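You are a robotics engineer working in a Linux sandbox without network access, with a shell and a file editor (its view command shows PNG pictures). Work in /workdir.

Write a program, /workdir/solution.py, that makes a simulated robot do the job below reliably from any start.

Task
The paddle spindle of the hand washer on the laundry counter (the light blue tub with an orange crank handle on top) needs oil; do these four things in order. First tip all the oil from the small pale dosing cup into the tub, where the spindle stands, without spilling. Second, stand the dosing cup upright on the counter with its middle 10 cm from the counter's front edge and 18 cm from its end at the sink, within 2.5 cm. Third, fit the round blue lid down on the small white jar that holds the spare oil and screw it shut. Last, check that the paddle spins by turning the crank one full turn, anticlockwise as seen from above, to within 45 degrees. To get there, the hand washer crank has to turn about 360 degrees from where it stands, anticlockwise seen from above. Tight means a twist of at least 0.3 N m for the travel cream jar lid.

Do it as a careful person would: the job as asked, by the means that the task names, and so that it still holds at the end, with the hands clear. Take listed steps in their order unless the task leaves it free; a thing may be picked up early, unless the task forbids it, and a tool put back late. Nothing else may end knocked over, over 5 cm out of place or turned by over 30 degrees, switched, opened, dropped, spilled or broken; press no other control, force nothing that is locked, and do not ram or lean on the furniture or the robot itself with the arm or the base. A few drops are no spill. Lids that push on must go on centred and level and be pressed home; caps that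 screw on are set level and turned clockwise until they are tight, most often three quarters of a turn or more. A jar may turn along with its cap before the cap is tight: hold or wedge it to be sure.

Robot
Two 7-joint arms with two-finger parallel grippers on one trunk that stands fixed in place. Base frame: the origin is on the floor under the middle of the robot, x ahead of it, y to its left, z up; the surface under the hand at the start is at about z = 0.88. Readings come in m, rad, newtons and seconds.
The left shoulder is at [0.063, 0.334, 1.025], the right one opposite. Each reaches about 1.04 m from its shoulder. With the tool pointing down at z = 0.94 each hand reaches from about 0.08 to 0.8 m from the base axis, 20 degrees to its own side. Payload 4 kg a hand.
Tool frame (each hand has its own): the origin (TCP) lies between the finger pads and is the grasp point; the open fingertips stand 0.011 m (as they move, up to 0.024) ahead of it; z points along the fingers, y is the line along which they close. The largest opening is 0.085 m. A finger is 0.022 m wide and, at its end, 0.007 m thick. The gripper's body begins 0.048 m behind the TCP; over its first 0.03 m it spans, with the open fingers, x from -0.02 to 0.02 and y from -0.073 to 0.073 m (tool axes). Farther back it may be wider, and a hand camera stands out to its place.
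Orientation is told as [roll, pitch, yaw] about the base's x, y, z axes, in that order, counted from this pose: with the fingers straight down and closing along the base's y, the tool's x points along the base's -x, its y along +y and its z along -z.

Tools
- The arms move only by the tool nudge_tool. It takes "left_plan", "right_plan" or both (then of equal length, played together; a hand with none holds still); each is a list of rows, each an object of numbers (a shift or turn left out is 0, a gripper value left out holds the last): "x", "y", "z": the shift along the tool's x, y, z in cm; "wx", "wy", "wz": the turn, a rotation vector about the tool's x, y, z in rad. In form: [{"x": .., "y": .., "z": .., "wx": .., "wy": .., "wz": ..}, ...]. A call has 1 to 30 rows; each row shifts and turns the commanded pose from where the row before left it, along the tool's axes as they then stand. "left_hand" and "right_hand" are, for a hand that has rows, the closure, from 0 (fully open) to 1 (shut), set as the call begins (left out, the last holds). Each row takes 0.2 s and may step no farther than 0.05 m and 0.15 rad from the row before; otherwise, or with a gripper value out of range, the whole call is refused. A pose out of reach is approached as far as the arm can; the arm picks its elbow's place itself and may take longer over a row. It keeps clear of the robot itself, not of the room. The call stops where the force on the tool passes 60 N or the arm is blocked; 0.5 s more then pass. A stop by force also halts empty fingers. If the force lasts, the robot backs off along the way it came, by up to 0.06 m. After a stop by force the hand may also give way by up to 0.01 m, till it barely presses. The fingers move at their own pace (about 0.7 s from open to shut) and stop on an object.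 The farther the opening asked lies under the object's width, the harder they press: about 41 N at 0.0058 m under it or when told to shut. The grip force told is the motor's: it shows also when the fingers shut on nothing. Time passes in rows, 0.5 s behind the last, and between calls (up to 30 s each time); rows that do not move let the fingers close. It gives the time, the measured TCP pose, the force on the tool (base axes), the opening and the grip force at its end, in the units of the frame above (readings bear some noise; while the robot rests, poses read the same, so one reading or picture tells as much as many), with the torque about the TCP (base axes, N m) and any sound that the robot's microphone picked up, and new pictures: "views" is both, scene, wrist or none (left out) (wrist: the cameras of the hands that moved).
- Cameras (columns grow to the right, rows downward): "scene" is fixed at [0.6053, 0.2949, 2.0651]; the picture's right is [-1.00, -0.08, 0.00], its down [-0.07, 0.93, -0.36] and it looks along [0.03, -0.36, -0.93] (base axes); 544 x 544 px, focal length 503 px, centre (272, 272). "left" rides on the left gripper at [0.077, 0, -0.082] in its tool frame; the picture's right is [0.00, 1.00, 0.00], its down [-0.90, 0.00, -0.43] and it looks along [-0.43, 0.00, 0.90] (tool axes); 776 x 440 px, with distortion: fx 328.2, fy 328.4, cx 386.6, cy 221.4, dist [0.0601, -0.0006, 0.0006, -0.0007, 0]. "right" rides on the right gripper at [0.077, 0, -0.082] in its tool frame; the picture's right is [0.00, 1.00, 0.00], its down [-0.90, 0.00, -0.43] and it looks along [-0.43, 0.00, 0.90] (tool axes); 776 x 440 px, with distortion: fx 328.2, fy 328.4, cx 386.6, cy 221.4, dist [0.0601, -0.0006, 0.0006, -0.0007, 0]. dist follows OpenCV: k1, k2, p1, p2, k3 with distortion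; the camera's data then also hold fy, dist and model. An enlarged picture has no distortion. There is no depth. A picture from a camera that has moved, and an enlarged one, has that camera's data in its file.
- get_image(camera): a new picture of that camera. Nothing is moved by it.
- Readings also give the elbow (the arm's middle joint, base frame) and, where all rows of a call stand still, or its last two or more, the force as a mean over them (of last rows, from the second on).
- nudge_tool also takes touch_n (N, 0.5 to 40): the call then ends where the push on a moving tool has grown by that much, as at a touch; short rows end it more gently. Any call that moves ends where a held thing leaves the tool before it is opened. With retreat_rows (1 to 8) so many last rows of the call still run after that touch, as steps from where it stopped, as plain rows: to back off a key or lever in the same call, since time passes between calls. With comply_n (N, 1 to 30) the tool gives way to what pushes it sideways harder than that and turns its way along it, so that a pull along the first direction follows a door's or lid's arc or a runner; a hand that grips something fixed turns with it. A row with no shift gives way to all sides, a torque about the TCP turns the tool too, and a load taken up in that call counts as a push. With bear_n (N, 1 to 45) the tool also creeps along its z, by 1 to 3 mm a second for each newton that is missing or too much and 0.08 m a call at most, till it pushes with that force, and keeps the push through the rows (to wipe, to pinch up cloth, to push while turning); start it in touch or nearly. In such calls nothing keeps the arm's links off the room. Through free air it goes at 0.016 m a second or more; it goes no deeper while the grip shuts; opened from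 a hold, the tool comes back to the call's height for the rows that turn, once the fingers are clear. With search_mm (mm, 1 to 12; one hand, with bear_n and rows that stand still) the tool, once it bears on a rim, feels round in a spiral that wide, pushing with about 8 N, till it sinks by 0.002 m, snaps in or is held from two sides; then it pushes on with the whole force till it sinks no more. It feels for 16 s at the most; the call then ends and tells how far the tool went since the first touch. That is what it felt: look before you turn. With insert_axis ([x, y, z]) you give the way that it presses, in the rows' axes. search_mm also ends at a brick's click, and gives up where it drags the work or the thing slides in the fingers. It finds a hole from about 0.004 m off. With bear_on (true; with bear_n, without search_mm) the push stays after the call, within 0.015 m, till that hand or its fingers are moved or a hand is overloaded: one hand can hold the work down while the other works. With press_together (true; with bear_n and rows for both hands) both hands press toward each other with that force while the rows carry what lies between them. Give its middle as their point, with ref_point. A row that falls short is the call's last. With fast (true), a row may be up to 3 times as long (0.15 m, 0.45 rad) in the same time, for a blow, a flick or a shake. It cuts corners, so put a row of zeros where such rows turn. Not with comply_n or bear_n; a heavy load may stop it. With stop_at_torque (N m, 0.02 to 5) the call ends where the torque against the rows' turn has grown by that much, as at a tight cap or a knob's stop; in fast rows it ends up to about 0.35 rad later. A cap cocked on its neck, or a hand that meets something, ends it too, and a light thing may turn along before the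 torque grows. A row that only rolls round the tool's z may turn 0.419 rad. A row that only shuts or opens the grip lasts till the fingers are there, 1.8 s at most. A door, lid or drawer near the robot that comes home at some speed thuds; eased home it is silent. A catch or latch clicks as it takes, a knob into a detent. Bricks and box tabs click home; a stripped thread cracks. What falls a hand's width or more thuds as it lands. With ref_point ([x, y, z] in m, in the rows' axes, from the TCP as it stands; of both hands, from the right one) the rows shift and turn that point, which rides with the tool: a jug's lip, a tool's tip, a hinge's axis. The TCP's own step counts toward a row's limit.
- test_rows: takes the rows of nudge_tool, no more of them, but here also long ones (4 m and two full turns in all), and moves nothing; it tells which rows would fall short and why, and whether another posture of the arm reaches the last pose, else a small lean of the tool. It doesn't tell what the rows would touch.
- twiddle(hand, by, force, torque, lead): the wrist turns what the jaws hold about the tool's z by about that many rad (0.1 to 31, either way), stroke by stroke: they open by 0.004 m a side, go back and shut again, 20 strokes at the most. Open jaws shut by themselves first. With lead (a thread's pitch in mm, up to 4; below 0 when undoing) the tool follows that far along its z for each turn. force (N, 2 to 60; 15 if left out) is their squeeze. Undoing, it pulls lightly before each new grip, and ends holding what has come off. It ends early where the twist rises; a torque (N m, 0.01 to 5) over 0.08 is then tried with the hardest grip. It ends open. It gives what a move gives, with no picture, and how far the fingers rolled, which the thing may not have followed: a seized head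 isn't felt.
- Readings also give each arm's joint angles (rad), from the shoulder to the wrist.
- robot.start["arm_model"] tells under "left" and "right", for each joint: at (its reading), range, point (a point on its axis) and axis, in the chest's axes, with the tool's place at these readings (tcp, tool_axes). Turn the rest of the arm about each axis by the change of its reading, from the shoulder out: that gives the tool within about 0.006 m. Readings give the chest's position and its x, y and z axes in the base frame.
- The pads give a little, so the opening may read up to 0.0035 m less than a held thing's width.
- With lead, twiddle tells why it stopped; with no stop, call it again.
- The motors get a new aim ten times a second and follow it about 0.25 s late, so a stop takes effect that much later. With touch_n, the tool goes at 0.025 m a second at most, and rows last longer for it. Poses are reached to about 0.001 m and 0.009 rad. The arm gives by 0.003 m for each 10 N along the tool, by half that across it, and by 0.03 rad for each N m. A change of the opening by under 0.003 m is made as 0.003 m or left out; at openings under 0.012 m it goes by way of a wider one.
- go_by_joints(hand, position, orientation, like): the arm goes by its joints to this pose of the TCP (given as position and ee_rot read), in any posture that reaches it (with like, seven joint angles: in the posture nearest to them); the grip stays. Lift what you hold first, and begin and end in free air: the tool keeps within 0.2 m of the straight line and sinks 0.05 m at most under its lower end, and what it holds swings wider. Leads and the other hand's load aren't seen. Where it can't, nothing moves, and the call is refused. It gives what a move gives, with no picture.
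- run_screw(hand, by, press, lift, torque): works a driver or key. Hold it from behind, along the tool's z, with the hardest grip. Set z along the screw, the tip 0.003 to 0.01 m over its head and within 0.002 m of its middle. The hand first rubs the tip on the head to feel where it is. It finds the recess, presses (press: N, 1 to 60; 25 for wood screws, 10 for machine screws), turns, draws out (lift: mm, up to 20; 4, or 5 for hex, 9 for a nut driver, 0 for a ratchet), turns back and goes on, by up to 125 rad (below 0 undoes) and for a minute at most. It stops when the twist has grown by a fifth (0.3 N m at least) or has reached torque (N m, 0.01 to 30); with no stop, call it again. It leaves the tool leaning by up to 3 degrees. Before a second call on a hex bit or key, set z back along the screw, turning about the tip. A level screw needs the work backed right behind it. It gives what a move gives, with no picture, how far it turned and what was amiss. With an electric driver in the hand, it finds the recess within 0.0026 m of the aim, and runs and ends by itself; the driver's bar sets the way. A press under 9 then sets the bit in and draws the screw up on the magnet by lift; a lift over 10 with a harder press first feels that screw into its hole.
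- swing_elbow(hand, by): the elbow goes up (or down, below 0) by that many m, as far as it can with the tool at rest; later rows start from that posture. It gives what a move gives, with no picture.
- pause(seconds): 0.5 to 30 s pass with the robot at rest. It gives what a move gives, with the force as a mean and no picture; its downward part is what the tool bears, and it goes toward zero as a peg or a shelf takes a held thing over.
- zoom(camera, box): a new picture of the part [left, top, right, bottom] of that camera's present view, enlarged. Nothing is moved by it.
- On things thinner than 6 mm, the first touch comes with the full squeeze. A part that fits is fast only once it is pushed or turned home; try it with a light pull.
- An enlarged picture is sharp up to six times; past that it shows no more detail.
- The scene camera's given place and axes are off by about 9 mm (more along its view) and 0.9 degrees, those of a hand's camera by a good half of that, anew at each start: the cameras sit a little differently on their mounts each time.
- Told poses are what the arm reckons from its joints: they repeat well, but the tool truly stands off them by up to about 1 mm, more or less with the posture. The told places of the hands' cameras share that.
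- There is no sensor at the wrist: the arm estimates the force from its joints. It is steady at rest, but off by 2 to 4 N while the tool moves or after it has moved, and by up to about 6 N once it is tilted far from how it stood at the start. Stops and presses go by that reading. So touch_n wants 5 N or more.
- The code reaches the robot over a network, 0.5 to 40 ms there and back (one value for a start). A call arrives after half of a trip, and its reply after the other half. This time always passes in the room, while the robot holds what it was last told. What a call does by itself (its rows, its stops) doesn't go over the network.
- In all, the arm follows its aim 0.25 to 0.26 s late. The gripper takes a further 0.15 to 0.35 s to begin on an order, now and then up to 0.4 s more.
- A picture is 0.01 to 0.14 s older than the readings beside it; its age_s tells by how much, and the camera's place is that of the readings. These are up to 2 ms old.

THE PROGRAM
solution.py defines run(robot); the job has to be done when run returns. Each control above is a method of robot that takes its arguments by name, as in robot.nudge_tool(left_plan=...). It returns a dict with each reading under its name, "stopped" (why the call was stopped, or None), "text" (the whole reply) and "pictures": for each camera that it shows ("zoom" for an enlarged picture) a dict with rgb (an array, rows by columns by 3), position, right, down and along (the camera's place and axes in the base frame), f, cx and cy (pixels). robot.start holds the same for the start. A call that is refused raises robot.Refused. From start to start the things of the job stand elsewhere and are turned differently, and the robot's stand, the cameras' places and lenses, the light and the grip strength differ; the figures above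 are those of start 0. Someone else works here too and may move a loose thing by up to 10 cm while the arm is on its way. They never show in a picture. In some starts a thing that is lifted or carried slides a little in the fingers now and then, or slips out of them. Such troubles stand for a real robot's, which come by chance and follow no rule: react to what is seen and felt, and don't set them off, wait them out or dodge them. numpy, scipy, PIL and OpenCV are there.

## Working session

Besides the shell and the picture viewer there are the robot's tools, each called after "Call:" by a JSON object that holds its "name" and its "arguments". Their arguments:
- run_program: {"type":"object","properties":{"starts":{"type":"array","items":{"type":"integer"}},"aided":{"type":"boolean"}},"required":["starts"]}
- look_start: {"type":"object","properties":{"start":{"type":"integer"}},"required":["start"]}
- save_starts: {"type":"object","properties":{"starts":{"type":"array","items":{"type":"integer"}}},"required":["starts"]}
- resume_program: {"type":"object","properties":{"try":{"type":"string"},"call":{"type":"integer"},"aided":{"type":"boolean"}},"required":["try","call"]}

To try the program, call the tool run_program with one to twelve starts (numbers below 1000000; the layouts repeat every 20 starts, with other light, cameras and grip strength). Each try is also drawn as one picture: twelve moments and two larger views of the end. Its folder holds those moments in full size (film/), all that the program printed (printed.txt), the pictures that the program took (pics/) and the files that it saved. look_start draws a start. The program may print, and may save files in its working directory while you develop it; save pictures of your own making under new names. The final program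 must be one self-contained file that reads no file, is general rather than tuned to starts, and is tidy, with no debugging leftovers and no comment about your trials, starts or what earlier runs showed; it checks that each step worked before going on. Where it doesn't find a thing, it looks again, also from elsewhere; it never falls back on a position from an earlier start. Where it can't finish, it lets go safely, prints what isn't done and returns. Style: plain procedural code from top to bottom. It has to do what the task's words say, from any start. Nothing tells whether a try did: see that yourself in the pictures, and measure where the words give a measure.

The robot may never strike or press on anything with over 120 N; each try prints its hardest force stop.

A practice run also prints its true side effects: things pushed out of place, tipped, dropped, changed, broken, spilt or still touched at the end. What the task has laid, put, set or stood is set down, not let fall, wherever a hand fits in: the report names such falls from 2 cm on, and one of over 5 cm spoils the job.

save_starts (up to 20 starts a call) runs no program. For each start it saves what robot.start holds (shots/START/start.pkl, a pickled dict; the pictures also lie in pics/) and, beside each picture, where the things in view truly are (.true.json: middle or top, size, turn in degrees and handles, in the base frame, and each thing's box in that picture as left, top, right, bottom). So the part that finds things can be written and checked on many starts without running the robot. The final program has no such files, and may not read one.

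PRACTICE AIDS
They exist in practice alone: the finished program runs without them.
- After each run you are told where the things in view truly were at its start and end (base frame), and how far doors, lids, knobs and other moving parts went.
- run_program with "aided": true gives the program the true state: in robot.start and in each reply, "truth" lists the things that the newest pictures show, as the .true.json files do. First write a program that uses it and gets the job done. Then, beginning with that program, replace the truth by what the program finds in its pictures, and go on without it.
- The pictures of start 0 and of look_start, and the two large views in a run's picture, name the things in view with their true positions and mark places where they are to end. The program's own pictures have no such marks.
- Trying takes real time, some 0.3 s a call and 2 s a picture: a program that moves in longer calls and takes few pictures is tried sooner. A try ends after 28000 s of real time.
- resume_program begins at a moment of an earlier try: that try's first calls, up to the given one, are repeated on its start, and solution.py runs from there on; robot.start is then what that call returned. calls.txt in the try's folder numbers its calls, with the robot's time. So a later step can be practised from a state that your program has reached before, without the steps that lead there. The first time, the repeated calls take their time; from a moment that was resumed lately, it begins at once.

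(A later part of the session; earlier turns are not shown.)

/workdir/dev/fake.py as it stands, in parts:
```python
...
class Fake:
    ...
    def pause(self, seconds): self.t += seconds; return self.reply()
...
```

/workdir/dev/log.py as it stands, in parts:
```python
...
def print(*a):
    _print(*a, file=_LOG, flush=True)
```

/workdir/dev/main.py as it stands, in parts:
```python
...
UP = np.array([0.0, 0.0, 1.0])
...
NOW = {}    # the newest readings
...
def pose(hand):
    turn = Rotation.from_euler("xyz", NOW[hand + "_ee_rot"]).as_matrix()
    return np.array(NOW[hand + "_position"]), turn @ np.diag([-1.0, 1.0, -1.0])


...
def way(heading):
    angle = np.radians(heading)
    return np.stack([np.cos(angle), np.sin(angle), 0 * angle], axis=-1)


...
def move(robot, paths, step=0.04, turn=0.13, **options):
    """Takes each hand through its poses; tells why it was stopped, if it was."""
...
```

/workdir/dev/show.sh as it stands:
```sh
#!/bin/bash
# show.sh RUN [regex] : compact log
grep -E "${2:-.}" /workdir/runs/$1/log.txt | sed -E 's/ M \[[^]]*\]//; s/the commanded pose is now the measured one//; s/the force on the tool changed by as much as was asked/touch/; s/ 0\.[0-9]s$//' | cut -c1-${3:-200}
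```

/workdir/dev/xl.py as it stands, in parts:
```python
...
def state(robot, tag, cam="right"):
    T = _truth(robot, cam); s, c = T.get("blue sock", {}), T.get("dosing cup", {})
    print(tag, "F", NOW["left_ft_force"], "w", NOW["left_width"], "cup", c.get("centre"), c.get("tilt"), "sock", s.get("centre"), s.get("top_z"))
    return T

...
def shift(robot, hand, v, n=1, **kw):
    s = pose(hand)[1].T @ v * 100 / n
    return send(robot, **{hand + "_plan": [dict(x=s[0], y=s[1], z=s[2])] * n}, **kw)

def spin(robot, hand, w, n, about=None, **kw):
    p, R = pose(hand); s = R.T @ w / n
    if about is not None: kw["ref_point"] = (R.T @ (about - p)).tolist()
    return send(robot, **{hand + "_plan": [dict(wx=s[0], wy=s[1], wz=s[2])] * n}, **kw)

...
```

```bash
cd /workdir/dev; ./show.sh 040_start35 'take|cloth|MOVED|pour_oil|oil_in|set_down' 250 | head -70; echo; ./show.sh 040_start29 'MOVED|tub|washer' 200 | head -50
```

```text
  > find_cloth -8.14209644640626
12 take_off_cloth:642 r t23.6 [0.4503, -0.4993, 1.2493] q [1.3,-0.8,1.2,1.4,0.2,1.3,0.7] F [1.1, -0.9, 2.4] w 0.0 20.0 {right: 1, right_hand: 1.0} 
17 take:600 l t39.1 [0.5799, 0.0999, 1.2398] q [0.5,0.3,0.1,0.9,-0.1,1.5,0.1] F [-0.6, 2.0, -1.5] w 0.0853 0.1 {left: 1, left_hand: 0.0} 
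18 take:604 l t42.5 [0.5048, 0.1919, 1.0069] q [-0.4,0.5,-0.3,1.6,-0.6,1.3,2.1] F [0.1, 0.5, -1.6] w 0.0853 0.0 {left: 14} 
19 take:605 l t43.3 [0.5047, 0.1918, 1.0069] q [-0.3,0.5,-0.3,1.6,-0.6,1.3,2.1] F [0.1, 0.6, -1.4] w 0.0853 0.1 {hand: left, by: 0.2} left hand out of reach, approached as far as the arm can: row 1
19 take:605 r t43.3 [0.5799, -0.2799, 1.2799] q [0.1,0.2,-0.0,1.0,-0.0,1.4,0.0] F [1.3, -0.2, 1.6] w 0.0 19.9 {hand: left, by: 0.2} left hand out of reach, approached as far as the arm can: row 1
20 take:606 l t44.0 [0.5047, 0.1919, 1.0069] q [-0.3,0.5,-0.3,1.6,-0.6,1.3,2.1] F [0.0, 0.7, -1.6] w 0.0853 0.1 {left: 1, views: wrist} 
21 take:609 l t45.0 [0.5001, 0.1619, 0.9645] q [-0.3,0.6,-0.3,1.7,-0.7,1.2,2.1] F [2.2, 2.0, -2.3] w 0.0853 0.1 {left: 2} 
22 take:610 l t45.7 [0.4995, 0.1628, 0.9652] q [-0.3,0.6,-0.3,1.7,-0.7,1.2,2.1] F [2.0, 2.3, -2.8] w 0.0853 0.0 {left: 1, left_hand: 0.0} 
23 take:611 l t48.2 [0.5004, 0.1625, 0.9171] q [-0.3,0.7,-0.3,1.7,-0.7,1.1,2.2] F [0.7, 1.3, -1.6] w 0.0853 0.1 {left: 10, touch_n: 10} 
24 take:612 l t48.9 [0.5003, 0.1625, 0.9173] q [-0.3,0.7,-0.3,1.7,-0.7,1.1,2.2] F [0.6, 1.3, -1.3] w 0.0853 0.1 {left: 1, views: wrist} 
25 take:613 l t50.7 [0.5002, 0.1625, 0.9174] q [-0.3,0.7,-0.3,1.7,-0.7,1.1,2.2] F [1.1, 1.5, -0.9] w 0.0536 24.2 {left: 1, left_hand: 1.0} 
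26 take_off_cloth:648 r t55.5 [0.4243, 0.1001, 1.0002] q [-0.3,1.0,-1.4,2.2,-0.5,-0.6,1.4] F [2.0, -1.6, 3.0] w 0.0 20.1 {right: 20} 
27 take_off_cloth:649 r t57.2 [0.4307, 0.1593, 0.9155] q [-0.0,1.2,-1.3,2.2,-0.4,-0.8,1.4] F [3.0, -3.2, 1.9] w 0.0 20.4 {right: 6} 
28 take_off_cloth:650 r t60.0 [0.4307, 0.159, 0.9031] q [-0.0,1.3,-1.3,2.2,-0.3,-0.8,1.4] F [1.0, -2.4, 5.1] w 0.0 20.3 {right: 15, touch_n: 8} stopped in row 11 (right hand): touch; the commanded pose now lies on the row's line, as far along as the 
29 take_off_cloth:651 r t61.7 [0.4303, 0.1588, 0.9015] q [-0.0,1.3,-1.3,2.2,-0.3,-0.9,1.4] F [-2.4, -8.9, 32.5] w 0.0 20.4 {right: 6} 
30 take_off_cloth:654 l t68.3 [0.396, 0.1795, 0.9621] q [-0.5,0.4,-0.4,2.0,-0.7,1.1,2.3] F [1.5, -0.9, -3.8] w 0.0536 24.2 {left: 30, touch_n: 27} stopped in row 30 (left hand): touch; the commanded pose now lies on the row's line, as far along as th
   MOVED dosing cup [0.499, 0.162, 0.909] -> [0.399, 0.182, 0.947] 11
   MOVED blue sock [0.428, 0.135, 0.883] -> [0.421, 0.145, 0.893] None
31 take_off_cloth:657 l t71.6 [0.5005, 0.1618, 0.9226] q [-0.3,0.7,-0.3,1.7,-0.7,1.1,2.2] F [1.4, -0.3, 11.7] w 0.0536 24.8 {left: 14} 
   MOVED dosing cup [0.399, 0.182, 0.947] -> [0.502, 0.166, 0.91] 7
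   MOVED blue sock [0.421, 0.145, 0.893] -> [0.437, 0.142, 0.883] None
32 take_off_cloth:654 l t78.2 [0.3772, 0.1824, 0.962] q [-0.5,0.4,-0.4,2.1,-0.7,1.1,2.3] F [9.2, 0.9, -4.1] w 0.0536 24.0 {left: 30, touch_n: 27} 
   MOVED dosing cup [0.502, 0.166, 0.91] -> [0.379, 0.186, 0.949] 7
   MOVED blue sock [0.437, 0.142, 0.883] -> [0.421, 0.153, 0.898] None
33 take_off_cloth:654 l t80.1 [0.3525, 0.1891, 0.9652] q [-0.5,0.3,-0.4,2.1,-0.7,1.1,2.4] F [23.1, -1.1, -10.7] w 0.0536 24.5 {left: 7, touch_n: 27} 
   MOVED dosing cup [0.379, 0.186, 0.949] -> [0.356, 0.192, 0.95] 10
   MOVED blue sock [0.421, 0.153, 0.898] -> [0.411, 0.158, 0.903] None
34 take_off_cloth:657 l t84.4 [0.4878, 0.1584, 0.9184] q [-0.3,0.7,-0.3,1.7,-0.7,1.1,2.2] F [-0.8, -0.9, 8.5] w 0.0536 23.5 {left: 19} 
   MOVED dosing cup [0.356, 0.192, 0.95] -> [0.488, 0.163, 0.911] 5
   MOVED blue sock [0.411, 0.158, 0.903] -> [0.451, 0.14, 0.883] None
35 take_off_cloth:654 l t90.9 [0.3813, 0.1797, 0.9635] q [-0.5,0.4,-0.4,2.0,-0.7,1.1,2.3] F [4.6, 0.9, -4.1] w 0.0532 22.5 {left: 30, touch_n: 27} 
   MOVED dosing cup [0.488, 0.163, 0.911] -> [0.382, 0.184, 0.956] 4
   MOVED blue sock [0.451, 0.14, 0.883] -> [0.428, 0.152, 0.901] None
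36 take_off_cloth:654 l t93.0 [0.3502, 0.1869, 0.9669] q [-0.5,0.3,-0.4,2.1,-0.7,1.1,2.4] F [17.6, -1.5, -9.0] w 0.0528 24.0 {left: 8, touch_n: 27} 
   MOVED dosing cup [0.382, 0.184, 0.956] -> [0.353, 0.191, 0.957] 7
   MOVED blue sock [0.428, 0.152, 0.901] -> [0.416, 0.159, 0.908] None
37 take_off_cloth:657 l t97.4 [0.4922, 0.1598, 0.92] q [-0.3,0.7,-0.4,1.7,-0.7,1.1,2.2] F [1.6, 1.1, 10.2] w 0.054 23.6 {left: 19} 
   MOVED dosing cup [0.353, 0.191, 0.957] -> [0.493, 0.164, 0.912] 5
   MOVED blue sock [0.416, 0.159, 0.908] -> [0.458, 0.142, 0.884] None
38 take_off_cloth:654 l t103.9 [0.3744, 0.1803, 0.9634] q [-0.5,0.4,-0.4,2.1,-0.7,1.1,2.3] F [3.2, -0.1, -0.4] w 0.0536 23.7 {left: 30, touch_n: 27} 
   MOVED dosing cup [0.493, 0.164, 0.912] -> [0.375, 0.184, 0.956] 4
   MOVED blue sock [0.458, 0.142, 0.884] -> [0.436, 0.16, 0.904] None
39 take_off_cloth:654 l t105.8 [0.3414, 0.1853, 0.9672] q [-0.5,0.3,-0.4,2.1,-0.7,1.1,2.3] F [1.9, 1.1, 0.0] w 0.0536 23.2 {left: 7, touch_n: 27} 
   MOVED dosing cup [0.375, 0.184, 0.956] -> [0.342, 0.189, 0.96] 4
   MOVED blue sock [0.436, 0.16, 0.904] -> [0.41, 0.178, 0.909] None
40 take_off_cloth:658 r t108.9 [0.4216, 0.1003, 1.0014] q [-0.3,1.0,-1.4,2.3,-0.5,-0.6,1.4] F [1.1, -1.5, 1.4] w 0.0 20.1 {right: 13} 
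   MOVED blue sock [0.41, 0.178, 0.909] -> [0.4, 0.19, 0.895] None
41 take_off_cloth:661 r t114.3 [0.4497, -0.4998, 1.2507] q [-1.8,0.4,-1.2,1.3,-0.5,1.5,1.4] F [2.2, -0.3, 1.3] w 0.0 20.3 {right: 24} 
42 take_off_cloth:662 r t115.8 [0.4498, -0.4997, 1.2507] q [-1.8,0.4,-1.2,1.3,-0.5,1.5,1.4] F [2.2, -0.3, 1.5] w 0.0853 0.1 {right: 1, right_hand: 0.0} 
43 pour_oil:676 l t121.7 [0.6307, -0.1248, 1.2009] q [0.5,0.5,-0.2,0.9,-0.3,1.0,0.6] F [0.2, 1.6, -1.5] w 0.0536 24.0 {left: 24} 
   MOVED dosing cup [0.342, 0.189, 0.959] -> [0.629, -0.121, 1.193] 5
   MOVED blue sock [0.4, 0.19, 0.895] -> [0.638, -0.118, 1.096] None
44 pour_oil:677 l t122.5 [0.6306, -0.1245, 1.2008] q [0.5,0.5,-0.2,0.9,-0.3,1.0,0.6] F [-0.1, 1.8, -1.4] w 0.0536 23.6 {left: 1, right: 1, views: wrist} 
44 pour_oil:677 r t122.5 [0.4498, -0.4997, 1.2507] q [-1.8,0.4,-1.2,1.3,-0.5,1.5,1.4] F [2.0, -1.3, 1.6] w 0.0853 0.1 {left: 1, right: 1, views: wrist} 
45 pour_oil:683 l t123.3 [0.6303, -0.1252, 1.2004] q [0.4,0.6,-0.2,0.9,-0.3,1.0,0.6] F [0.8, 0.5, -1.5] w 0.0536 23.5 {left: 1} 
46 pour_oil:684 l t124.1 [0.6302, -0.125, 1.2003] q [0.4,0.6,-0.2,0.9,-0.3,1.0,0.6] F [1.2, 0.8, -1.6] w 0.0536 24.0 {hand: left, by: 0.2} left hand out of reach, approached as far as the arm can: row 1
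46 pour_oil:684 r t124.1 [0.4498, -0.4997, 1.2507] q [-1.8,0.4,-1.2,1.3,-0.5,1.5,1.4] F [2.0, -1.4, 1.7] w 0.0853 0.0 {hand: left, by: 0.2} left hand out of reach, approached as far as the arm can: row 1
47 pour_oil:685 l t126.8 [0.5865, -0.1517, 1.1051] q [0.5,0.5,-0.2,1.3,-0.4,0.7,0.6] F [0.1, 2.2, -0.8] w 0.0536 23.3 {left: 11} 
   MOVED dosing cup [0.628, -0.122, 1.192] -> [0.585, -0.148, 1.097] 4
   MOVED blue sock [0.638, -0.117, 1.095] -> [0.595, -0.143, 1.0] None
48 pour_oil:686 l t133.5 [0.5965, -0.1714, 1.1191] q [-0.1,0.8,-1.2,1.6,-1.1,-0.2,0.7] F [2.0, 0.1, -1.2] w 0.0536 23.8 {left: 30} 
   MOVED dosing cup [0.585, -0.148, 1.097] -> [0.59, -0.176, 1.115] 60
   MOVED blue sock [0.595, -0.143, 1.0] -> [0.586, -0.196, 1.025] None
49 pour_oil:686 l t140.0 [0.6058, -0.1458, 1.1545] q [-0.1,1.7,-2.0,1.8,-0.5,-0.7,-0.2] F [1.5, 1.8, -2.7] w 0.0536 23.7 {left: 30} 
   MOVED dosing cup [0.59, -0.176, 1.115] -> [0.601, -0.151, 1.161] 121
   MOVED blue sock [0.586, -0.196, 1.025] -> [0.613, -0.194, 1.097] None
50 pour_oil:687 l t144.5 [0.606, -0.1459, 1.154] q [-0.1,1.7,-2.0,1.8,-0.5,-0.7,-0.2] F [1.8, 1.4, -2.5] w 0.0536 23.3 {seconds: 4} 
50 pour_oil:687 r t144.5 [0.4497, -0.4997, 1.2507] q [-1.8,0.4,-1.2,1.3,-0.5,1.5,1.4] F [1.7, -1.1, 0.9] w 0.0853 0.0 {seconds: 4} 
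51 pour_oil:688 l t149.5 [0.5863, -0.1515, 1.1056] q [0.5,0.5,-0.1,1.3,-0.4,0.7,0.7] F [-2.1, 1.3, 0.0] w 0.0536 23.5 {left: 21} 

  > find_ring tub [ 0.645 -0.257  1.04 ] ERR [1. 2.]
  > find_washer True crank 2.0 bridge 181.0 TRUE 3 182.0
   MOVED hand washer [0.636, -0.259, 0.98] -> [0.7, -0.253, 0.98] 0
   MOVED dosing cup [0.503, 0.067, 0.91] -> [0.4, 0.103, 0.954] 6
   MOVED blue sock [0.432, 0.083, 0.883] -> [0.435, 0.089, 0.891] None
   MOVED dosing cup [0.4, 0.103, 0.954] -> [0.389, 0.118, 0.948] 9
   MOVED dosing cup [0.389, 0.118, 0.948] -> [0.467, 0.062, 0.943] 17
   MOVED blue sock [0.432, 0.093, 0.892] -> [0.446, 0.08, 0.885] None
   MOVED dosing cup [0.467, 0.062, 0.943] -> [0.397, 0.092, 0.954] 10
   MOVED dosing cup [0.397, 0.092, 0.954] -> [0.351, 0.107, 0.96] 10
   MOVED dosing cup [0.351, 0.107, 0.959] -> [0.575, -0.191, 1.205] 10
  > find_ring tub [ 0.7075 -0.2515  1.04  ] ERR [0.5 0.5]
   MOVED dosing cup [0.575, -0.191, 1.204] -> [0.423, 0.149, 1.202] 10
42 look_at_washer:560 r t108.1 [0.5751, -0.2687, 1.3014] q [1.1,0.2,1.4,1.1,-0.4,1.4,0.3] F [-0.9, -1.8, 0.7] w 0.0851 0.1 {right: 14} 
43 look_at_washer:561 r t108.8 [0.5753, -0.2688, 1.3012] q [1.1,0.2,1.4,1.1,-0.4,1.4,0.3] F [-0.7, -1.7, 0.6] w 0.0851 0.1 {right: 1, views: wrist} 
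  > find_ring tub [ 0.708 -0.251  1.04 ] ERR [1. 1.]
  > find_washer True crank 3.0 bridge 183.0 TRUE 2 183.0
   MOVED dosing cup [0.423, 0.148, 1.202] -> [0.607, -0.158, 1.204] 10
  > find_ring tub [ 0.7075 -0.2515  1.04  ] ERR [0.5 0.5]
   MOVED dosing cup [0.605, -0.161, 1.204] -> [0.672, -0.21, 1.15] 10
   MOVED dosing cup [0.672, -0.21, 1.15] -> [0.688, -0.224, 1.161] 60
   MOVED dosing cup [0.688, -0.224, 1.161] -> [0.696, -0.198, 1.148] 116
   MOVED dosing cup [0.696, -0.198, 1.148] -> [0.671, -0.211, 1.15] 12
   MOVED dosing cup [0.671, -0.211, 1.15] -> [0.605, -0.161, 1.207] 12
   MOVED dosing cup [0.606, -0.161, 1.207] -> [0.379, -0.192, 0.935] 12
   MOVED dosing cup [0.379, -0.192, 0.935] -> [0.38, -0.191, 0.911] 12
   MOVED dosing cup [0.38, -0.191, 0.911] -> [0.381, -0.2, 0.908] 0
   MOVED travel cream jar lid [0.58, 0.06, 0.886] -> [0.412, 0.175, 0.964] 0
   MOVED travel cream jar lid [0.413, 0.175, 0.963] -> [0.391, 0.234, 0.94] 0
   MOVED travel cream jar lid [0.391, 0.234, 0.94] -> [0.392, 0.234, 0.928] 0
104 look_at_washer:560 r t263.2 [0.6394, -0.2637, 1.3003] q [0.1,0.3,-0.0,0.9,-0.0,1.4,0.1] F [-0.9, -0.4, 0.9] w 0.0604 0.1 {right: 8} 
105 look_at_washer:561 r t263.9 [0.6392, -0.2636, 1.3005] q [0.1,0.3,-0.0,0.9,-0.0,1.4,0.1] F [-0.9, -0.1, 0.8] w 0.0604 0.0 {right: 1, views: wrist} 
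  > find_ring tub [ 0.708 -0.251  1.04 ] ERR [1. 1.]
  > find_washer True crank 2.0 bridge 182.0 TRUE 2 183.0
129 look_at_washer:560 r t321.6 [0.6382, -0.2634, 1.2998] q [0.6,0.3,0.8,0.9,-0.4,1.4,0.3] F [-0.6, 0.3, 1.1] w 0.06 0.0 {right: 8} 
130 look_at_washer:561 r t322.3 [0.6384, -0.2626, 1.2995] q [0.6,0.3,0.8,0.9,-0.4,1.4,0.3] F [0.2, 0.4, 0.9] w 0.06 0.0 {right: 1, views: wrist} 
  > find_ring tub [ 0.702 -0.251  1.04 ] ERR [-4.  0.]
  > find_washer True crank 3.0 bridge 183.0 TRUE 3 184.0
```

View /workdir/runs/040_start35/film.png

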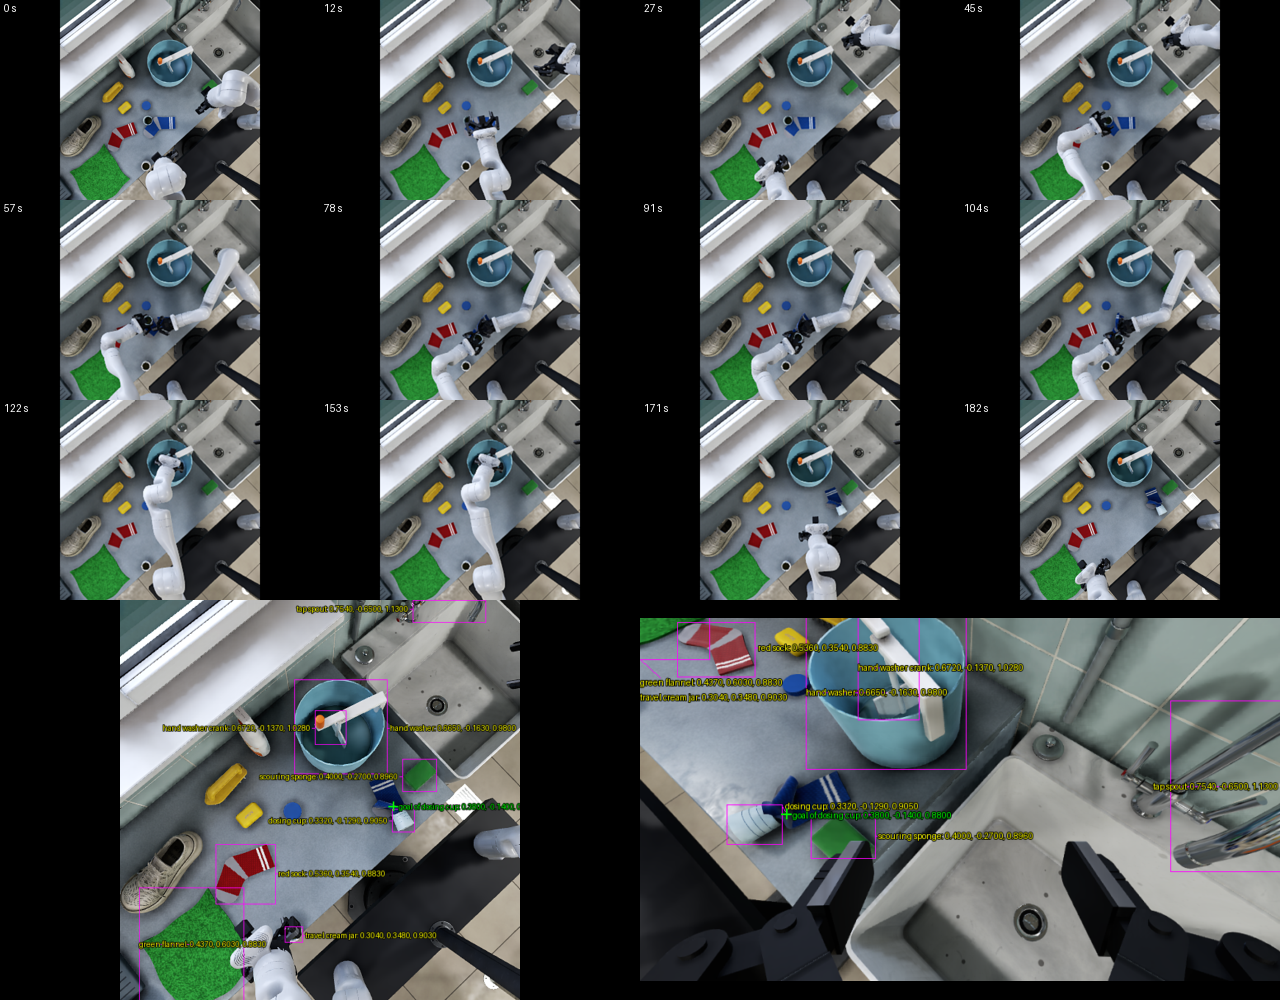

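```bash
cd /workdir/dev; ls ../runs | tail -30 | tr '\n' ' '; echo; cat x7.py; cat xl.py
```

```text
021_start18 021_start3 023_start38 024_start26 024_start31 024_start33 024_start36 024_start39 025_start36 026_start36 027_start36 028_start26 029_start9 030_start15 030_start9 031_start8 031_start9 032_start9 033_start9 034_start9 035_start15 035_start8 036_start28 037_start28 038_start28 039_start28 040_start29 040_start35 040_start48 040_start59 

def experiment(robot):
    cup, sock, h = begin(robot)
    g, R = cup + 0.913 * UP, aim(h - 90, 45)
    go(robot, "left", [(g + 0.1 * UP, R), (g, R)], step=0.02)
    grip(robot, "left", 0)
    pin = cup - 0.062 * way(h) + 0.01 * way(h + 90)
    Rr = aim(h + 75, 65); tip = at(pin, 0.896) - 0.022 * Rr[:, 2]
    grip(robot, "right", 0)
    go(robot, "right", [(tip + 0.1 * UP - 0.05 * way(h + 75), Rr)])
    NOW.update(robot.swing_elbow(hand="right", by=0.2))
    go(robot, "right", [(tip + 0.01 * UP, Rr)], step=0.02)
    move(robot, {"right": [(tip - 0.015 * UP, Rr)]}, step=0.002, touch_n=8)
    print(pose("right")[0] - tip)
    shift(robot, "right", -0.006 * UP, 2); print(NOW["right_ft_force"], NOW["left_finger_force"])
    move(robot, {"left": [(g + 0.025 * UP - 0.005 * way(h), R), (g + 0.042 * UP - 0.025 * way(h), R)]}, step=0.008)
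    state(robot, "over")
    for k in range(14):
        shift(robot, "left", -0.007 * way(h), 2)
        state(robot, f"on {k} {NOW['right_ft_force']}")
        if np.linalg.norm(NOW["left_ft_force"]) > 45 or NOW["stopped"]: break
    shift(robot, "left", 0.04 * UP, 2); state(robot, "up")
    shift(robot, "right", 0.04 * UP, 2); state(robot, "unpin")

def tilted(p, R, edge, h, angle):
    turn = Rotation.from_rotvec(np.radians(angle) * way(h - 90)).as_matrix()
    return edge + turn @ (p - edge), turn @ R

def state(robot, tag, cam="right"):
    T = _truth(robot, cam); s, c = T.get("blue sock", {}), T.get("dosing cup", {})
    print(tag, "F", NOW["left_ft_force"], "w", NOW["left_width"], "cup", c.get("centre"), c.get("tilt"), "sock", s.get("centre"), s.get("top_z"))
    return T

_SHOTS = []
def closeup(robot, hand, p, half=0.03, tag=""):
    P = robot.get_image(camera=hand)["pictures"][hand]
    d = p - P["position"]; z = d @ P["along"]
    u, v, r = P["cx"] + P["f"] * (d @ P["right"]) / z, P["cy"] + P["f"] * (d @ P["down"]) / z, P["f"] * half / z
    try: im = robot.zoom(camera=hand, box=[int(max(0, u - r)), int(max(0, v - r)), int(min(775, u + r)), int(min(439, v + r))])["pictures"]["zoom"]["rgb"]
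    except robot.Refused as e: im = P["rgb"]
    im = cv2.resize(np.ascontiguousarray(im[..., ::-1]), (440, 440))
    cv2.putText(im, tag, (5, 20), 0, 0.6, (0, 255, 255), 2)
    _SHOTS.append(im); ims = _SHOTS + [im * 0] * (-len(_SHOTS) % 4)
    cv2.imwrite("close.png", np.vstack([np.hstack(ims[i:i + 4]) for i in range(0, len(ims), 4)]))

def watch(p, heading, lean, dist):
    """tool pose whose camera looks at p from dist"""
    R = aim(heading, lean)
    along = R @ [-0.43, 0, 0.90]; down = R @ [-0.90, 0, -0.43]
    ray = along - 0.25 * down
    return p - dist * ray / np.linalg.norm(ray) - R @ [0.077, 0, -0.082], R

def begin(robot):
    NOW.update(robot.start)
    move(robot, {"left": [station(*SURVEY[0][0]), station(0.5, 0.2, 1.15, -20, 10, 0)], "right": [station(*SURVEY[0][1]), station(0.42, -0.1, 1.15, 50, 40, 0)]})
    T = _truth(robot, "left")
    cup, sock = at(T["dosing cup"]["centre"], 0), at(T["blue sock"]["centre"], 0)
    return cup, sock, bearing(sock, cup)

def shift(robot, hand, v, n=1, **kw):
    s = pose(hand)[1].T @ v * 100 / n
    return send(robot, **{hand + "_plan": [dict(x=s[0], y=s[1], z=s[2])] * n}, **kw)

def spin(robot, hand, w, n, about=None, **kw):
    p, R = pose(hand); s = R.T @ w / n
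    if about is not None: kw["ref_point"] = (R.T @ (about - p)).tolist()
    return send(robot, **{hand + "_plan": [dict(wx=s[0], wy=s[1], wz=s[2])] * n}, **kw)

def pinch(robot, pin, heading, lean=58, opening=0.047):
    Rr = aim(heading, lean); tip = at(pin, 0.893) - 0.022 * Rr[:, 2]
    grip(robot, "right", opening)
    move(robot, {"right": [(tip + 0.1 * UP - 0.05 * way(heading), Rr), (tip + 0.02 * UP - 0.02 * way(heading), Rr), (tip + 0.01 * UP, Rr)]})
    move(robot, {"right": [(tip - 0.015 * UP, Rr)]}, step=0.002, touch_n=8)
    shift(robot, "right", -0.006 * UP)
    grip(robot, "right", 0.0); NOW.update(robot.pause(seconds=1))
    shift(robot, "right", 0.006 * UP, 2)
```

```bash
cd /workdir/runs; cat 035_start15/printed.txt | cut -c1-200; cat 035_start8/printed.txt | cut -c1-200; grep -E "experiment" 035_start15/log.txt | sed -n 1,14p | cut -c1-220
```

```text
[-0.      0.0006 -0.0023]
[-0.6, -2.4, 11.5] 28.9
over F [0.6, -2.8, -3.4] w 0.0532 cup [0.475, 0.154, 0.95] 3 sock [0.43, 0.134, 0.89] 0.929
on 0 [-0.8, -2.8, 12.4] F [0.3, -1.4, -3.8] w 0.0532 cup [0.468, 0.151, 0.951] 3 sock [0.429, 0.133, 0.891] 0.93
on 1 [-0.8, -2.9, 12.3] F [-0.2, -1.4, -2.5] w 0.0532 cup [0.463, 0.149, 0.951] 3 sock [0.427, 0.133, 0.892] 0.935
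on 2 [-0.8, -2.7, 12.2] F [0.1, -1.4, -1.4] w 0.0532 cup [0.456, 0.146, 0.951] 3 sock [0.423, 0.132, 0.893] 0.929
on 3 [-0.8, -2.8, 12.4] F [1.1, -1.8, -1.3] w 0.0532 cup [0.449, 0.144, 0.951] 3 sock [0.42, 0.129, 0.891] 0.929
on 4 [-0.9, -2.8, 12.2] F [1.3, -0.8, -2.1] w 0.0532 cup [0.443, 0.141, 0.951] 3 sock [0.421, 0.13, 0.891] 0.929
on 5 [-0.8, -2.7, 12.1] F [1.1, 0.7, -1.5] w 0.0532 cup [0.436, 0.139, 0.951] 3 sock [0.421, 0.129, 0.891] 0.928
on 6 [-0.8, -2.7, 12.2] F [2.0, 0.2, -2.5] w 0.0532 cup [0.43, 0.136, 0.951] 3 sock [0.421, 0.13, 0.891] 0.928
on 7 [-1.4, -3.5, 12.0] F [2.0, 1.0, -2.0] w 0.0532 cup [0.424, 0.135, 0.951] 3 sock [0.421, 0.13, 0.892] 0.928
on 8 [-2.7, -4.6, 12.4] F [4.5, 2.0, -1.9] w 0.0532 cup [0.419, 0.133, 0.95] 3 sock [0.42, 0.129, 0.891] 0.927
on 9 [-3.8, -6.4, 12.3] F [6.7, 3.2, -2.8] w 0.0532 cup [0.414, 0.133, 0.95] 2 sock [0.419, 0.128, 0.89] 0.927
on 10 [-5.7, -8.3, 12.2] F [5.2, 2.7, -2.4] w 0.0532 cup [0.406, 0.131, 0.951] 3 sock [0.419, 0.127, 0.891] 0.928
on 11 [-4.8, -7.4, 13.1] F [5.2, 2.1, -4.0] w 0.0532 cup [0.399, 0.128, 0.95] 4 sock [0.419, 0.126, 0.891] 0.927
on 12 [-1.8, -4.5, 10.7] F [0.1, -1.9, 0.0] w 0.0532 cup [0.39, 0.124, 0.951] 4 sock [0.431, 0.136, 0.883] 0.885
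on 13 [-1.7, -4.4, 10.6] F [0.2, -3.1, -0.4] w 0.0532 cup [0.384, 0.121, 0.951] 4 sock [0.431, 0.136, 0.883] 0.885
up F [0.1, -2.2, -2.3] w 0.0532 cup [0.383, 0.121, 0.991] 4 sock [0.431, 0.136, 0.883] 0.885
unpin F [-0.6, -2.1, -2.0] w 0.0532 cup [0.384, 0.121, 0.991] 4 sock [0.431, 0.136, 0.883] 0.885
[ 0.0009 -0.0001 -0.0031]
[-0.9, 0.2, 7.8] 24.7
over F [-1.4, -1.3, -8.7] w 0.0531 cup [0.472, 0.124, 0.951] 4 sock [0.432, 0.136, 0.888] 0.936
on 0 [-1.9, -0.7, 11.0] F [0.3, -1.5, -7.0] w 0.0531 cup [0.465, 0.125, 0.952] 4 sock [0.431, 0.137, 0.889] 0.937
on 1 [-1.8, -0.9, 10.8] F [2.1, -1.8, -6.7] w 0.0531 cup [0.458, 0.126, 0.952] 4 sock [0.431, 0.137, 0.889] 0.938
on 2 [-1.4, -0.6, 10.6] F [2.0, -2.6, -5.1] w 0.0531 cup [0.451, 0.129, 0.952] 4 sock [0.431, 0.137, 0.889] 0.938
on 3 [-1.0, -0.4, 9.7] F [1.8, -2.7, -4.3] w 0.0531 cup [0.444, 0.13, 0.952] 5 sock [0.431, 0.137, 0.889] 0.937
on 4 [-1.3, -0.5, 10.2] F [1.1, -2.8, -4.4] w 0.0531 cup [0.438, 0.132, 0.952] 5 sock [0.431, 0.137, 0.889] 0.937
on 5 [-1.2, -0.4, 10.2] F [1.6, -2.3, -4.0] w 0.0531 cup [0.431, 0.134, 0.952] 5 sock [0.431, 0.137, 0.889] 0.937
on 6 [-1.6, -0.5, 10.5] F [2.8, -2.0, -5.1] w 0.0531 cup [0.424, 0.135, 0.952] 5 sock [0.431, 0.137, 0.889] 0.936
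on 7 [-4.5, -1.3, 10.2] F [6.4, 0.3, -5.9] w 0.0531 cup [0.42, 0.138, 0.951] 4 sock [0.43, 0.137, 0.89] 0.936
on 8 [-7.6, -1.9, 9.4] F [10.3, -0.1, -6.7] w 0.0531 cup [0.415, 0.14, 0.951] 4 sock [0.429, 0.137, 0.89] 0.937
on 9 [-9.1, -1.5, 9.0] F [11.0, -0.5, -6.0] w 0.0531 cup [0.41, 0.142, 0.951] 2 sock [0.427, 0.138, 0.891] 0.928
on 10 [-9.3, -2.2, 8.5] F [9.9, 0.4, -4.1] w 0.0531 cup [0.404, 0.144, 0.95] 7 sock [0.427, 0.138, 0.891] 0.928
on 11 [-4.3, -0.1, 8.8] F [0.7, -1.2, 0.4] w 0.0531 cup [0.393, 0.146, 0.951] 11 sock [0.434, 0.136, 0.883] 0.884
on 12 [-4.2, -0.1, 8.5] F [0.6, -1.6, 0.1] w 0.0531 cup [0.386, 0.147, 0.951] 11 sock [0.434, 0.136, 0.883] 0.884
on 13 [-4.3, -0.2, 8.4] F [0.7, -1.7, 0.7] w 0.0531 cup [0.379, 0.149, 0.951] 11 sock [0.434, 0.136, 0.883] 0.884
up F [0.6, -2.7, 0.1] w 0.0528 cup [0.379, 0.149, 0.991] 12 sock [0.434, 0.136, 0.883] 0.884
unpin F [0.1, -2.5, 0.3] w 0.0528 cup [0.379, 0.148, 0.991] 12 sock [0.433, 0.135, 0.883] 0.884
1 experiment:869 l t5.6 [0.5001, 0.1998, 1.1502] q [1.2,0.4,1.4,1.3,-0.5,1.6,0.5] F [-1.3, -0.3, -0.3] M [0.07, -0.05, 0.13] w 0.0851 0.1 {left: 23, right: 23} 
1 experiment:869 r t5.6 [0.42, -0.1001, 1.1494] q [0.4,-0.2,0.1,1.9,-0.4,0.8,0.7] F [0.3, -3.8, 0.0] M [0.7, 0.25, 0.42] w 0.0851 0.0 {left: 23, right: 23} 
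3 experiment:871 l t9.3 [0.4987, 0.1608, 0.9122] q [0.4,0.5,0.6,2.1,-1.4,1.1,2.4] F [-0.5, -3.6, 0.7] M [0.44, 0.23, 0.16] w 0.0851 0.1 {left: 14} 
4 experiment:872 l t11.1 [0.4987, 0.1608, 0.9124] q [0.4,0.5,0.6,2.1,-1.4,1.1,2.4] F [-0.2, -3.4, 0.7] M [0.4, 0.22, 0.17] w 0.0532 28.8 {left: 1, left_hand: 1.0} 
5 experiment:875 r t12.9 [0.42, -0.1003, 1.1494] q [0.4,-0.2,0.1,1.9,-0.4,0.8,0.8] F [0.5, -2.6, -0.1] M [0.5, 0.26, 0.36] w 0.0 23.4 {right: 1, right_hand: 1.0} 
6 experiment:876 r t15.3 [0.4443, 0.0799, 1.0056] q [0.3,0.6,0.0,1.9,-1.4,1.1,2.4] F [0.0, 0.6, 0.0] M [0.35, -0.2, -0.06] w 0.0 23.2 {right: 7} 
7 experiment:877 l t16.1 [0.4989, 0.1609, 0.9124] q [0.4,0.5,0.6,2.1,-1.4,1.1,2.4] F [-0.7, -2.8, 0.8] M [0.28, 0.19, 0.29] w 0.0532 28.9 {hand: right, by: 0.2} right hand out of reach, approached as far as the arm can: 
7 experiment:877 r t16.1 [0.4439, 0.0794, 1.0051] q [0.3,0.6,0.0,1.9,-1.4,1.1,2.4] F [0.1, 0.4, -0.4] M [0.44, -0.16, -0.07] w 0.0 23.4 {hand: right, by: 0.2} right hand out of reach, approached as far as the arm can: ro
8 experiment:878 r t17.8 [0.4391, 0.1294, 0.915] q [0.4,0.8,-0.0,1.9,-1.6,1.0,2.6] F [-0.9, -1.8, 1.9] M [0.29, -0.14, -0.1] w 0.0 23.6 {right: 6} 
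9 experiment:879 r t20.7 [0.4395, 0.1301, 0.903] q [0.4,0.8,-0.0,1.9,-1.6,1.0,2.6] F [-0.1, -1.7, 3.4] M [0.46, -0.1, -0.07] w 0.0 23.1 {right: 13, touch_n: 8} stopped in row 11 (right hand): the force on the tool change
10 experiment:881 r t21.6 [0.4397, 0.1299, 0.9024] q [0.4,0.8,-0.0,1.9,-1.6,1.0,2.6] F [-0.6, -2.4, 11.5] M [0.44, -0.13, -0.01] w 0.0 23.6 {right: 2} 
11 experiment:882 l t23.7 [0.4753, 0.1532, 0.9544] q [0.4,0.4,0.7,2.1,-1.3,1.1,2.3] F [0.6, -2.8, -3.4] M [0.22, 0.29, 0.05] w 0.0532 28.9 {left: 8} 
13 experiment:885 l t24.7 [0.4688, 0.1507, 0.9545] q [0.4,0.4,0.6,2.2,-1.3,1.1,2.3] F [0.3, -1.4, -3.8] M [-0.03, 0.12, 0.06] w 0.0532 28.6 {left: 2} 
15 experiment:885 l t25.7 [0.463, 0.1481, 0.9547] q [0.4,0.4,0.6,2.2,-1.3,1.0,2.3] F [-0.2, -1.4, -2.5] M [0.14, 0.0, 0.07] w 0.0532 28.4 {left: 2} 
```

```bash
cd /workdir/dev; cat > x9.py <<'EOF'

def experiment(robot):
    NOW.update(robot.start)
    h = -8
    p, R = pose("left")
    move(robot, {"left": [(p + 0.022 * UP - 0.008 * way(h), R), (p + 0.038 * UP - 0.03 * way(h), R), (p + 0.038 * UP - 0.075 * way(h), R)]}, step=0.005)
    state(robot, "over")
    for k in range(12):
        shift(robot, "left", -0.005 * way(h), 2)
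        state(robot, f"on {k} {NOW['right_ft_force']}")
        if np.dot(NOW["left_ft_force"], way(h)) > 14 or NOW["stopped"]: break
    for k in range(3):
        NOW.update(robot.pause(seconds=2)); state(robot, "wait")
    for s in (1, 1, 1, -3, -1, -1, -1, 3):
        shift(robot, "left", -0.008 * s * way(h + 90), 3 * abs(s))
        state(robot, f"side {s} {NOW['right_ft_force']}")
EOF
cat main.py xl.py x9.py wrap.py > ../solution.py
```

```text
(no output)
```

Call:
{"name": "resume_program", "arguments": {"try": "040_start35", "call": 29, "aided": true}}

```text
start 35: the program ran to its end; ended at 91 s after 34 calls; force stops 0; side effects: dose cup is still touched; sock blue is still touched; picture: runs/041_start35/film.png
truly, at the start (base frame, m): dosing cup middle [0.499, 0.162, 0.909], turned -49.0 degrees; hand washer middle [0.665, -0.163, 0.98], turned 166.0 degrees; laundry counter top [0.428, 0.43, 0.88], turned -90.0 degrees; travel cream jar middle [0.304, 0.348, 0.903], turned -17.0 degrees; hand washer crank middle [0.672, -0.137, 1.028], turned to 0.0 degrees (shut 0.0, open 360.0); scouring sponge middle [0.4, -0.27, 0.896]; blue sock middle [0.428, 0.135, 0.883], its own corners [[0.477, 0.21, 0.883], [0.419, 0.234, 0.883], [0.35, 0.068, 0.883], [0.407, 0.021, 0.883]], 100% lying open
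truly, at the end (base frame, m): dosing cup middle [0.405, 0.187, 0.946], turned -52.0 degrees; hand washer middle [0.665, -0.163, 0.98], turned 166.0 degrees; laundry counter top [0.428, 0.43, 0.88], turned -90.0 degrees; travel cream jar middle [0.304, 0.348, 0.903], turned -17.0 degrees; hand washer crank middle [0.672, -0.137, 1.028], turned to 0.0 degrees (shut 0.0, open 360.0); blue sock middle [0.429, 0.138, 0.883], its own corners [[0.472, 0.211, 0.885], [0.414, 0.235, 0.883], [0.36, 0.063, 0.883], [0.422, 0.024, 0.883]], 100% lying open; travel cream jar lid middle [0.58, 0.11, 0.886], turned 90.0 degrees; red sock middle [0.536, 0.354, 0.883], its own corners [[0.557, 0.442, 0.883], [0.494, 0.444, 0.883], [0.486, 0.265, 0.883], [0.555, 0.239, 0.883]], 100% lying open; laundry soap bar middle [0.66, 0.22, 0.893], turned 90.0 degrees; top middle laundry counter drawer middle [0.447, 0.43, 0.671], slid to 0.0 (shut 0.0, open 0.38); scrubbing brush middle [0.78, 0.217, 0.922], turned 95.0 degrees; mould remover spray middle [0.83, 0.05, 1.015], turned -180.0 degrees; scouring sponge middle [0.4, -0.27, 0.896]; green flannel middle [0.437, 0.603, 0.883], its own corners [[0.574, 0.461, 0.886], [0.581, 0.721, 0.888], [0.317, 0.735, 0.883], [0.309, 0.475, 0.883]], 100% lying open
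truly, parts that move: hand washer crank turns from 0 (shut) to 360 (open) degrees: 0 at the start, 0 to 0 on the way, 0 at the end; tap spout turns from 0 (shut) to 60 (open) degrees: 0 at the start, 0 to 0 on the way, 0 at the end; top middle laundry counter drawer slides from 0 (shut) to 380 (open) mm: 0 at the start, 0 to 0 on the way, 0 at the end
over F [4.3, 2.0, -4.8] w 0.0536 cup [0.426, 0.173, 0.946] 4 sock [0.425, 0.139, 0.889] 0.923
on 0 [-2.6, -8.8, 32.7] F [5.4, 2.9, -6.7] w 0.0536 cup [0.422, 0.175, 0.945] 3 sock [0.425, 0.14, 0.89] 0.922
on 1 [-3.1, -8.5, 33.8] F [7.0, -0.4, -9.9] w 0.0536 cup [0.419, 0.176, 0.945] 1 sock [0.425, 0.141, 0.89] 0.922
on 2 [-4.2, -7.0, 32.1] F [11.2, -0.3, -10.4] w 0.0532 cup [0.415, 0.177, 0.944] 1 sock [0.424, 0.141, 0.89] 0.921
on 3 [-4.2, -6.5, 32.6] F [10.9, -0.2, -11.2] w 0.0532 cup [0.413, 0.178, 0.942] 5 sock [0.424, 0.142, 0.89] 0.921
on 4 [-5.9, -5.0, 33.2] F [14.4, -1.7, -12.0] w 0.0532 cup [0.409, 0.179, 0.942] 6 sock [0.423, 0.143, 0.89] 0.921
wait F [14.4, -1.5, -11.9] w 0.0532 cup [0.409, 0.179, 0.942] 6 sock [0.423, 0.143, 0.89] 0.921
wait F [14.3, -1.6, -11.8] w 0.0532 cup [0.409, 0.179, 0.942] 6 sock [0.423, 0.143, 0.89] 0.921
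wait F [14.3, -1.7, -11.9] w 0.0532 cup [0.409, 0.179, 0.942] 6 sock [0.423, 0.143, 0.89] 0.921
side 1 [-6.2, -7.4, 32.3] F [11.1, 8.2, -9.4] w 0.0532 cup [0.409, 0.177, 0.942] 7 sock [0.423, 0.142, 0.89] 0.921
side 1 [-5.9, -8.6, 32.6] F [13.3, 9.8, -4.9] w 0.0532 cup [0.409, 0.173, 0.944] 12 sock [0.423, 0.141, 0.89] 0.922
side 1 [-6.3, -9.5, 32.7] F [15.1, 8.9, -9.2] w 0.0532 cup [0.409, 0.17, 0.944] 21 sock [0.423, 0.141, 0.89] 0.923
side -3 [-4.7, -5.8, 33.6] F [0.2, -0.6, 0.1] w 0.0532 cup [0.404, 0.188, 0.946] 22 sock [0.429, 0.138, 0.883] 0.893
side -1 [-5.0, -5.6, 33.7] F [0.0, 0.9, -2.2] w 0.0532 cup [0.405, 0.195, 0.946] 22 sock [0.429, 0.138, 0.883] 0.893
side -1 [-5.0, -5.9, 33.7] F [1.4, -1.1, -2.0] w 0.0532 cup [0.407, 0.203, 0.946] 22 sock [0.429, 0.138, 0.883] 0.893
side -1 [-4.8, -5.7, 33.5] F [-0.2, -1.0, -2.7] w 0.0532 cup [0.408, 0.211, 0.946] 22 sock [0.429, 0.138, 0.883] 0.893
side 3 [-4.8, -5.6, 33.6] F [-0.7, 1.8, -1.3] w 0.0532 cup [0.405, 0.187, 0.946] 22 sock [0.429, 0.138, 0.883] 0.893
```

```bash
cd /workdir/dev; cat > x9.py <<'EOF'

def experiment(robot):
    NOW.update(robot.start)
    h = -8
    p, R = pose("left")
    move(robot, {"left": [(p + 0.022 * UP - 0.008 * way(h), R), (p + 0.046 * UP - 0.03 * way(h), R), (p + 0.046 * UP - 0.075 * way(h), R)]}, step=0.005)
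    state(robot, "over")
    for k in range(12):
        shift(robot, "left", -0.005 * way(h), 2)
        state(robot, f"on {k}")
        if np.dot(NOW["left_ft_force"], way(h)) > 10 or NOW["stopped"]: break
    for s in (1, 1, -2, -1, -1, 2):
        spin(robot, "left", np.radians(15) * s * UP, 4 * abs(s))
        state(robot, f"spin {s}")
EOF
cat main.py xl.py x9.py wrap.py > ../solution.py
```

```text
(no output)
```

Call:
{"name": "resume_program", "arguments": {"try": "040_start35", "call": 29, "aided": true}}

```text
start 35: the program ran to its end; ended at 81 s after 24 calls; force stops 0; side effects: dose cup is still touched; sock blue is still touched; picture: runs/042_start35/film.png
truly, at the start (base frame, m): dosing cup middle [0.499, 0.162, 0.909], turned -49.0 degrees; hand washer middle [0.665, -0.163, 0.98], turned 166.0 degrees; laundry counter top [0.428, 0.43, 0.88], turned -90.0 degrees; travel cream jar middle [0.304, 0.348, 0.903], turned -17.0 degrees; hand washer crank middle [0.672, -0.137, 1.028], turned to 0.0 degrees (shut 0.0, open 360.0); scouring sponge middle [0.4, -0.27, 0.896]; blue sock middle [0.428, 0.135, 0.883], its own corners [[0.477, 0.21, 0.883], [0.419, 0.234, 0.883], [0.35, 0.068, 0.883], [0.407, 0.021, 0.883]], 100% lying open
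truly, at the end (base frame, m): dosing cup middle [0.408, 0.18, 0.947], turned -53.0 degrees; hand washer middle [0.665, -0.163, 0.98], turned 166.0 degrees; travel cream jar middle [0.304, 0.348, 0.903], turned -17.0 degrees; hand washer crank middle [0.672, -0.137, 1.028], turned to 0.0 degrees (shut 0.0, open 360.0); blue sock middle [0.425, 0.144, 0.892], its own corners [[0.435, 0.216, 0.917], [0.404, 0.234, 0.883], [0.375, 0.058, 0.883], [0.444, 0.038, 0.894]], 73% lying open; travel cream jar lid middle [0.58, 0.11, 0.886], turned 90.0 degrees; red sock middle [0.536, 0.354, 0.883], its own corners [[0.557, 0.442, 0.883], [0.494, 0.444, 0.883], [0.486, 0.265, 0.883], [0.555, 0.239, 0.883]], 100% lying open; laundry soap bar middle [0.66, 0.22, 0.893], turned 90.0 degrees; top middle laundry counter drawer middle [0.447, 0.43, 0.671], slid to 0.0 (shut 0.0, open 0.38); scrubbing brush middle [0.78, 0.217, 0.922], turned 95.0 degrees; mould remover spray middle [0.83, 0.05, 1.015], turned -180.0 degrees; scouring sponge middle [0.4, -0.27, 0.896]; green flannel middle [0.437, 0.603, 0.883], its own corners [[0.574, 0.461, 0.886], [0.581, 0.721, 0.888], [0.317, 0.735, 0.883], [0.309, 0.475, 0.883]], 100% lying open
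truly, parts that move: hand washer crank turns from 0 (shut) to 360 (open) degrees: 0 at the start, 0 to 0 on the way, 0 at the end; top middle laundry counter drawer slides from 0 (shut) to 380 (open) mm: 0 at the start, 0 to 0 on the way, 0 at the end
over F [8.9, -0.7, -18.4] w 0.0532 cup [0.431, 0.173, 0.948] 5 sock [0.425, 0.141, 0.89] 0.926
on 0 F [8.3, 0.0, -18.9] w 0.0532 cup [0.426, 0.175, 0.948] 5 sock [0.425, 0.142, 0.89] 0.927
on 1 F [6.8, 1.3, -17.2] w 0.0532 cup [0.42, 0.176, 0.947] 5 sock [0.425, 0.142, 0.89] 0.926
on 2 F [8.7, 0.7, -18.9] w 0.0532 cup [0.416, 0.177, 0.948] 5 sock [0.427, 0.143, 0.89] 0.926
on 3 F [9.8, 1.3, -18.4] w 0.0532 cup [0.412, 0.177, 0.948] 5 sock [0.425, 0.143, 0.891] 0.927
on 4 F [13.4, 1.1, -17.6] w 0.0532 cup [0.409, 0.178, 0.948] 5 sock [0.424, 0.143, 0.891] 0.927
spin 1 F [11.7, -1.6, -16.9] w 0.0532 cup [0.408, 0.178, 0.948] 5 sock [0.424, 0.144, 0.891] 0.927
spin 1 F [12.5, -1.9, -18.9] w 0.0532 cup [0.407, 0.178, 0.948] 5 sock [0.424, 0.144, 0.891] 0.926
spin -2 F [11.9, 4.0, -17.3] w 0.0532 cup [0.409, 0.182, 0.948] 6 sock [0.424, 0.144, 0.891] 0.927
spin -1 F [11.0, 3.6, -13.6] w 0.0532 cup [0.411, 0.183, 0.948] 8 sock [0.424, 0.144, 0.892] 0.927
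spin -1 F [13.9, 2.7, -16.4] w 0.0532 cup [0.411, 0.183, 0.948] 11 sock [0.424, 0.144, 0.892] 0.927
spin 2 F [10.0, -2.4, -16.1] w 0.0532 cup [0.408, 0.18, 0.947] 9 sock [0.425, 0.144, 0.892] 0.926
```

```bash
cd /workdir/runs; ls 042_start35/pics | head; ls 042_start35/pics | wc -l; python - <<'EOF'
import cv2, numpy as np, glob
fs = sorted(glob.glob('/workdir/runs/042_start35/pics/*right*.png'))
print([f.split('/')[-1] for f in fs])
ims = [cv2.imread(f) for f in (fs[-12], fs[-7], fs[-5], fs[-2])]
ims = [cv2.resize(i[40:340, 200:600], None, fx=1.5, fy=1.5, interpolation=cv2.INTER_CUBIC) for i in ims]
cv2.imwrite('/tmp/m.png', np.vstack([np.hstack(ims[:2]), np.hstack(ims[2:])]))
EOF
```

```text
043_right.json
043_right.png
045_right.json
045_right.png
047_right.json
047_right.png
049_right.json
049_right.png
051_right.json
051_right.png
24
['043_right.png', '045_right.png', '047_right.png', '049_right.png', '051_right.png', '053_right.png', '056_right.png', '058_right.png', '060_right.png', '062_right.png', '065_right.png', '067_right.png']
```

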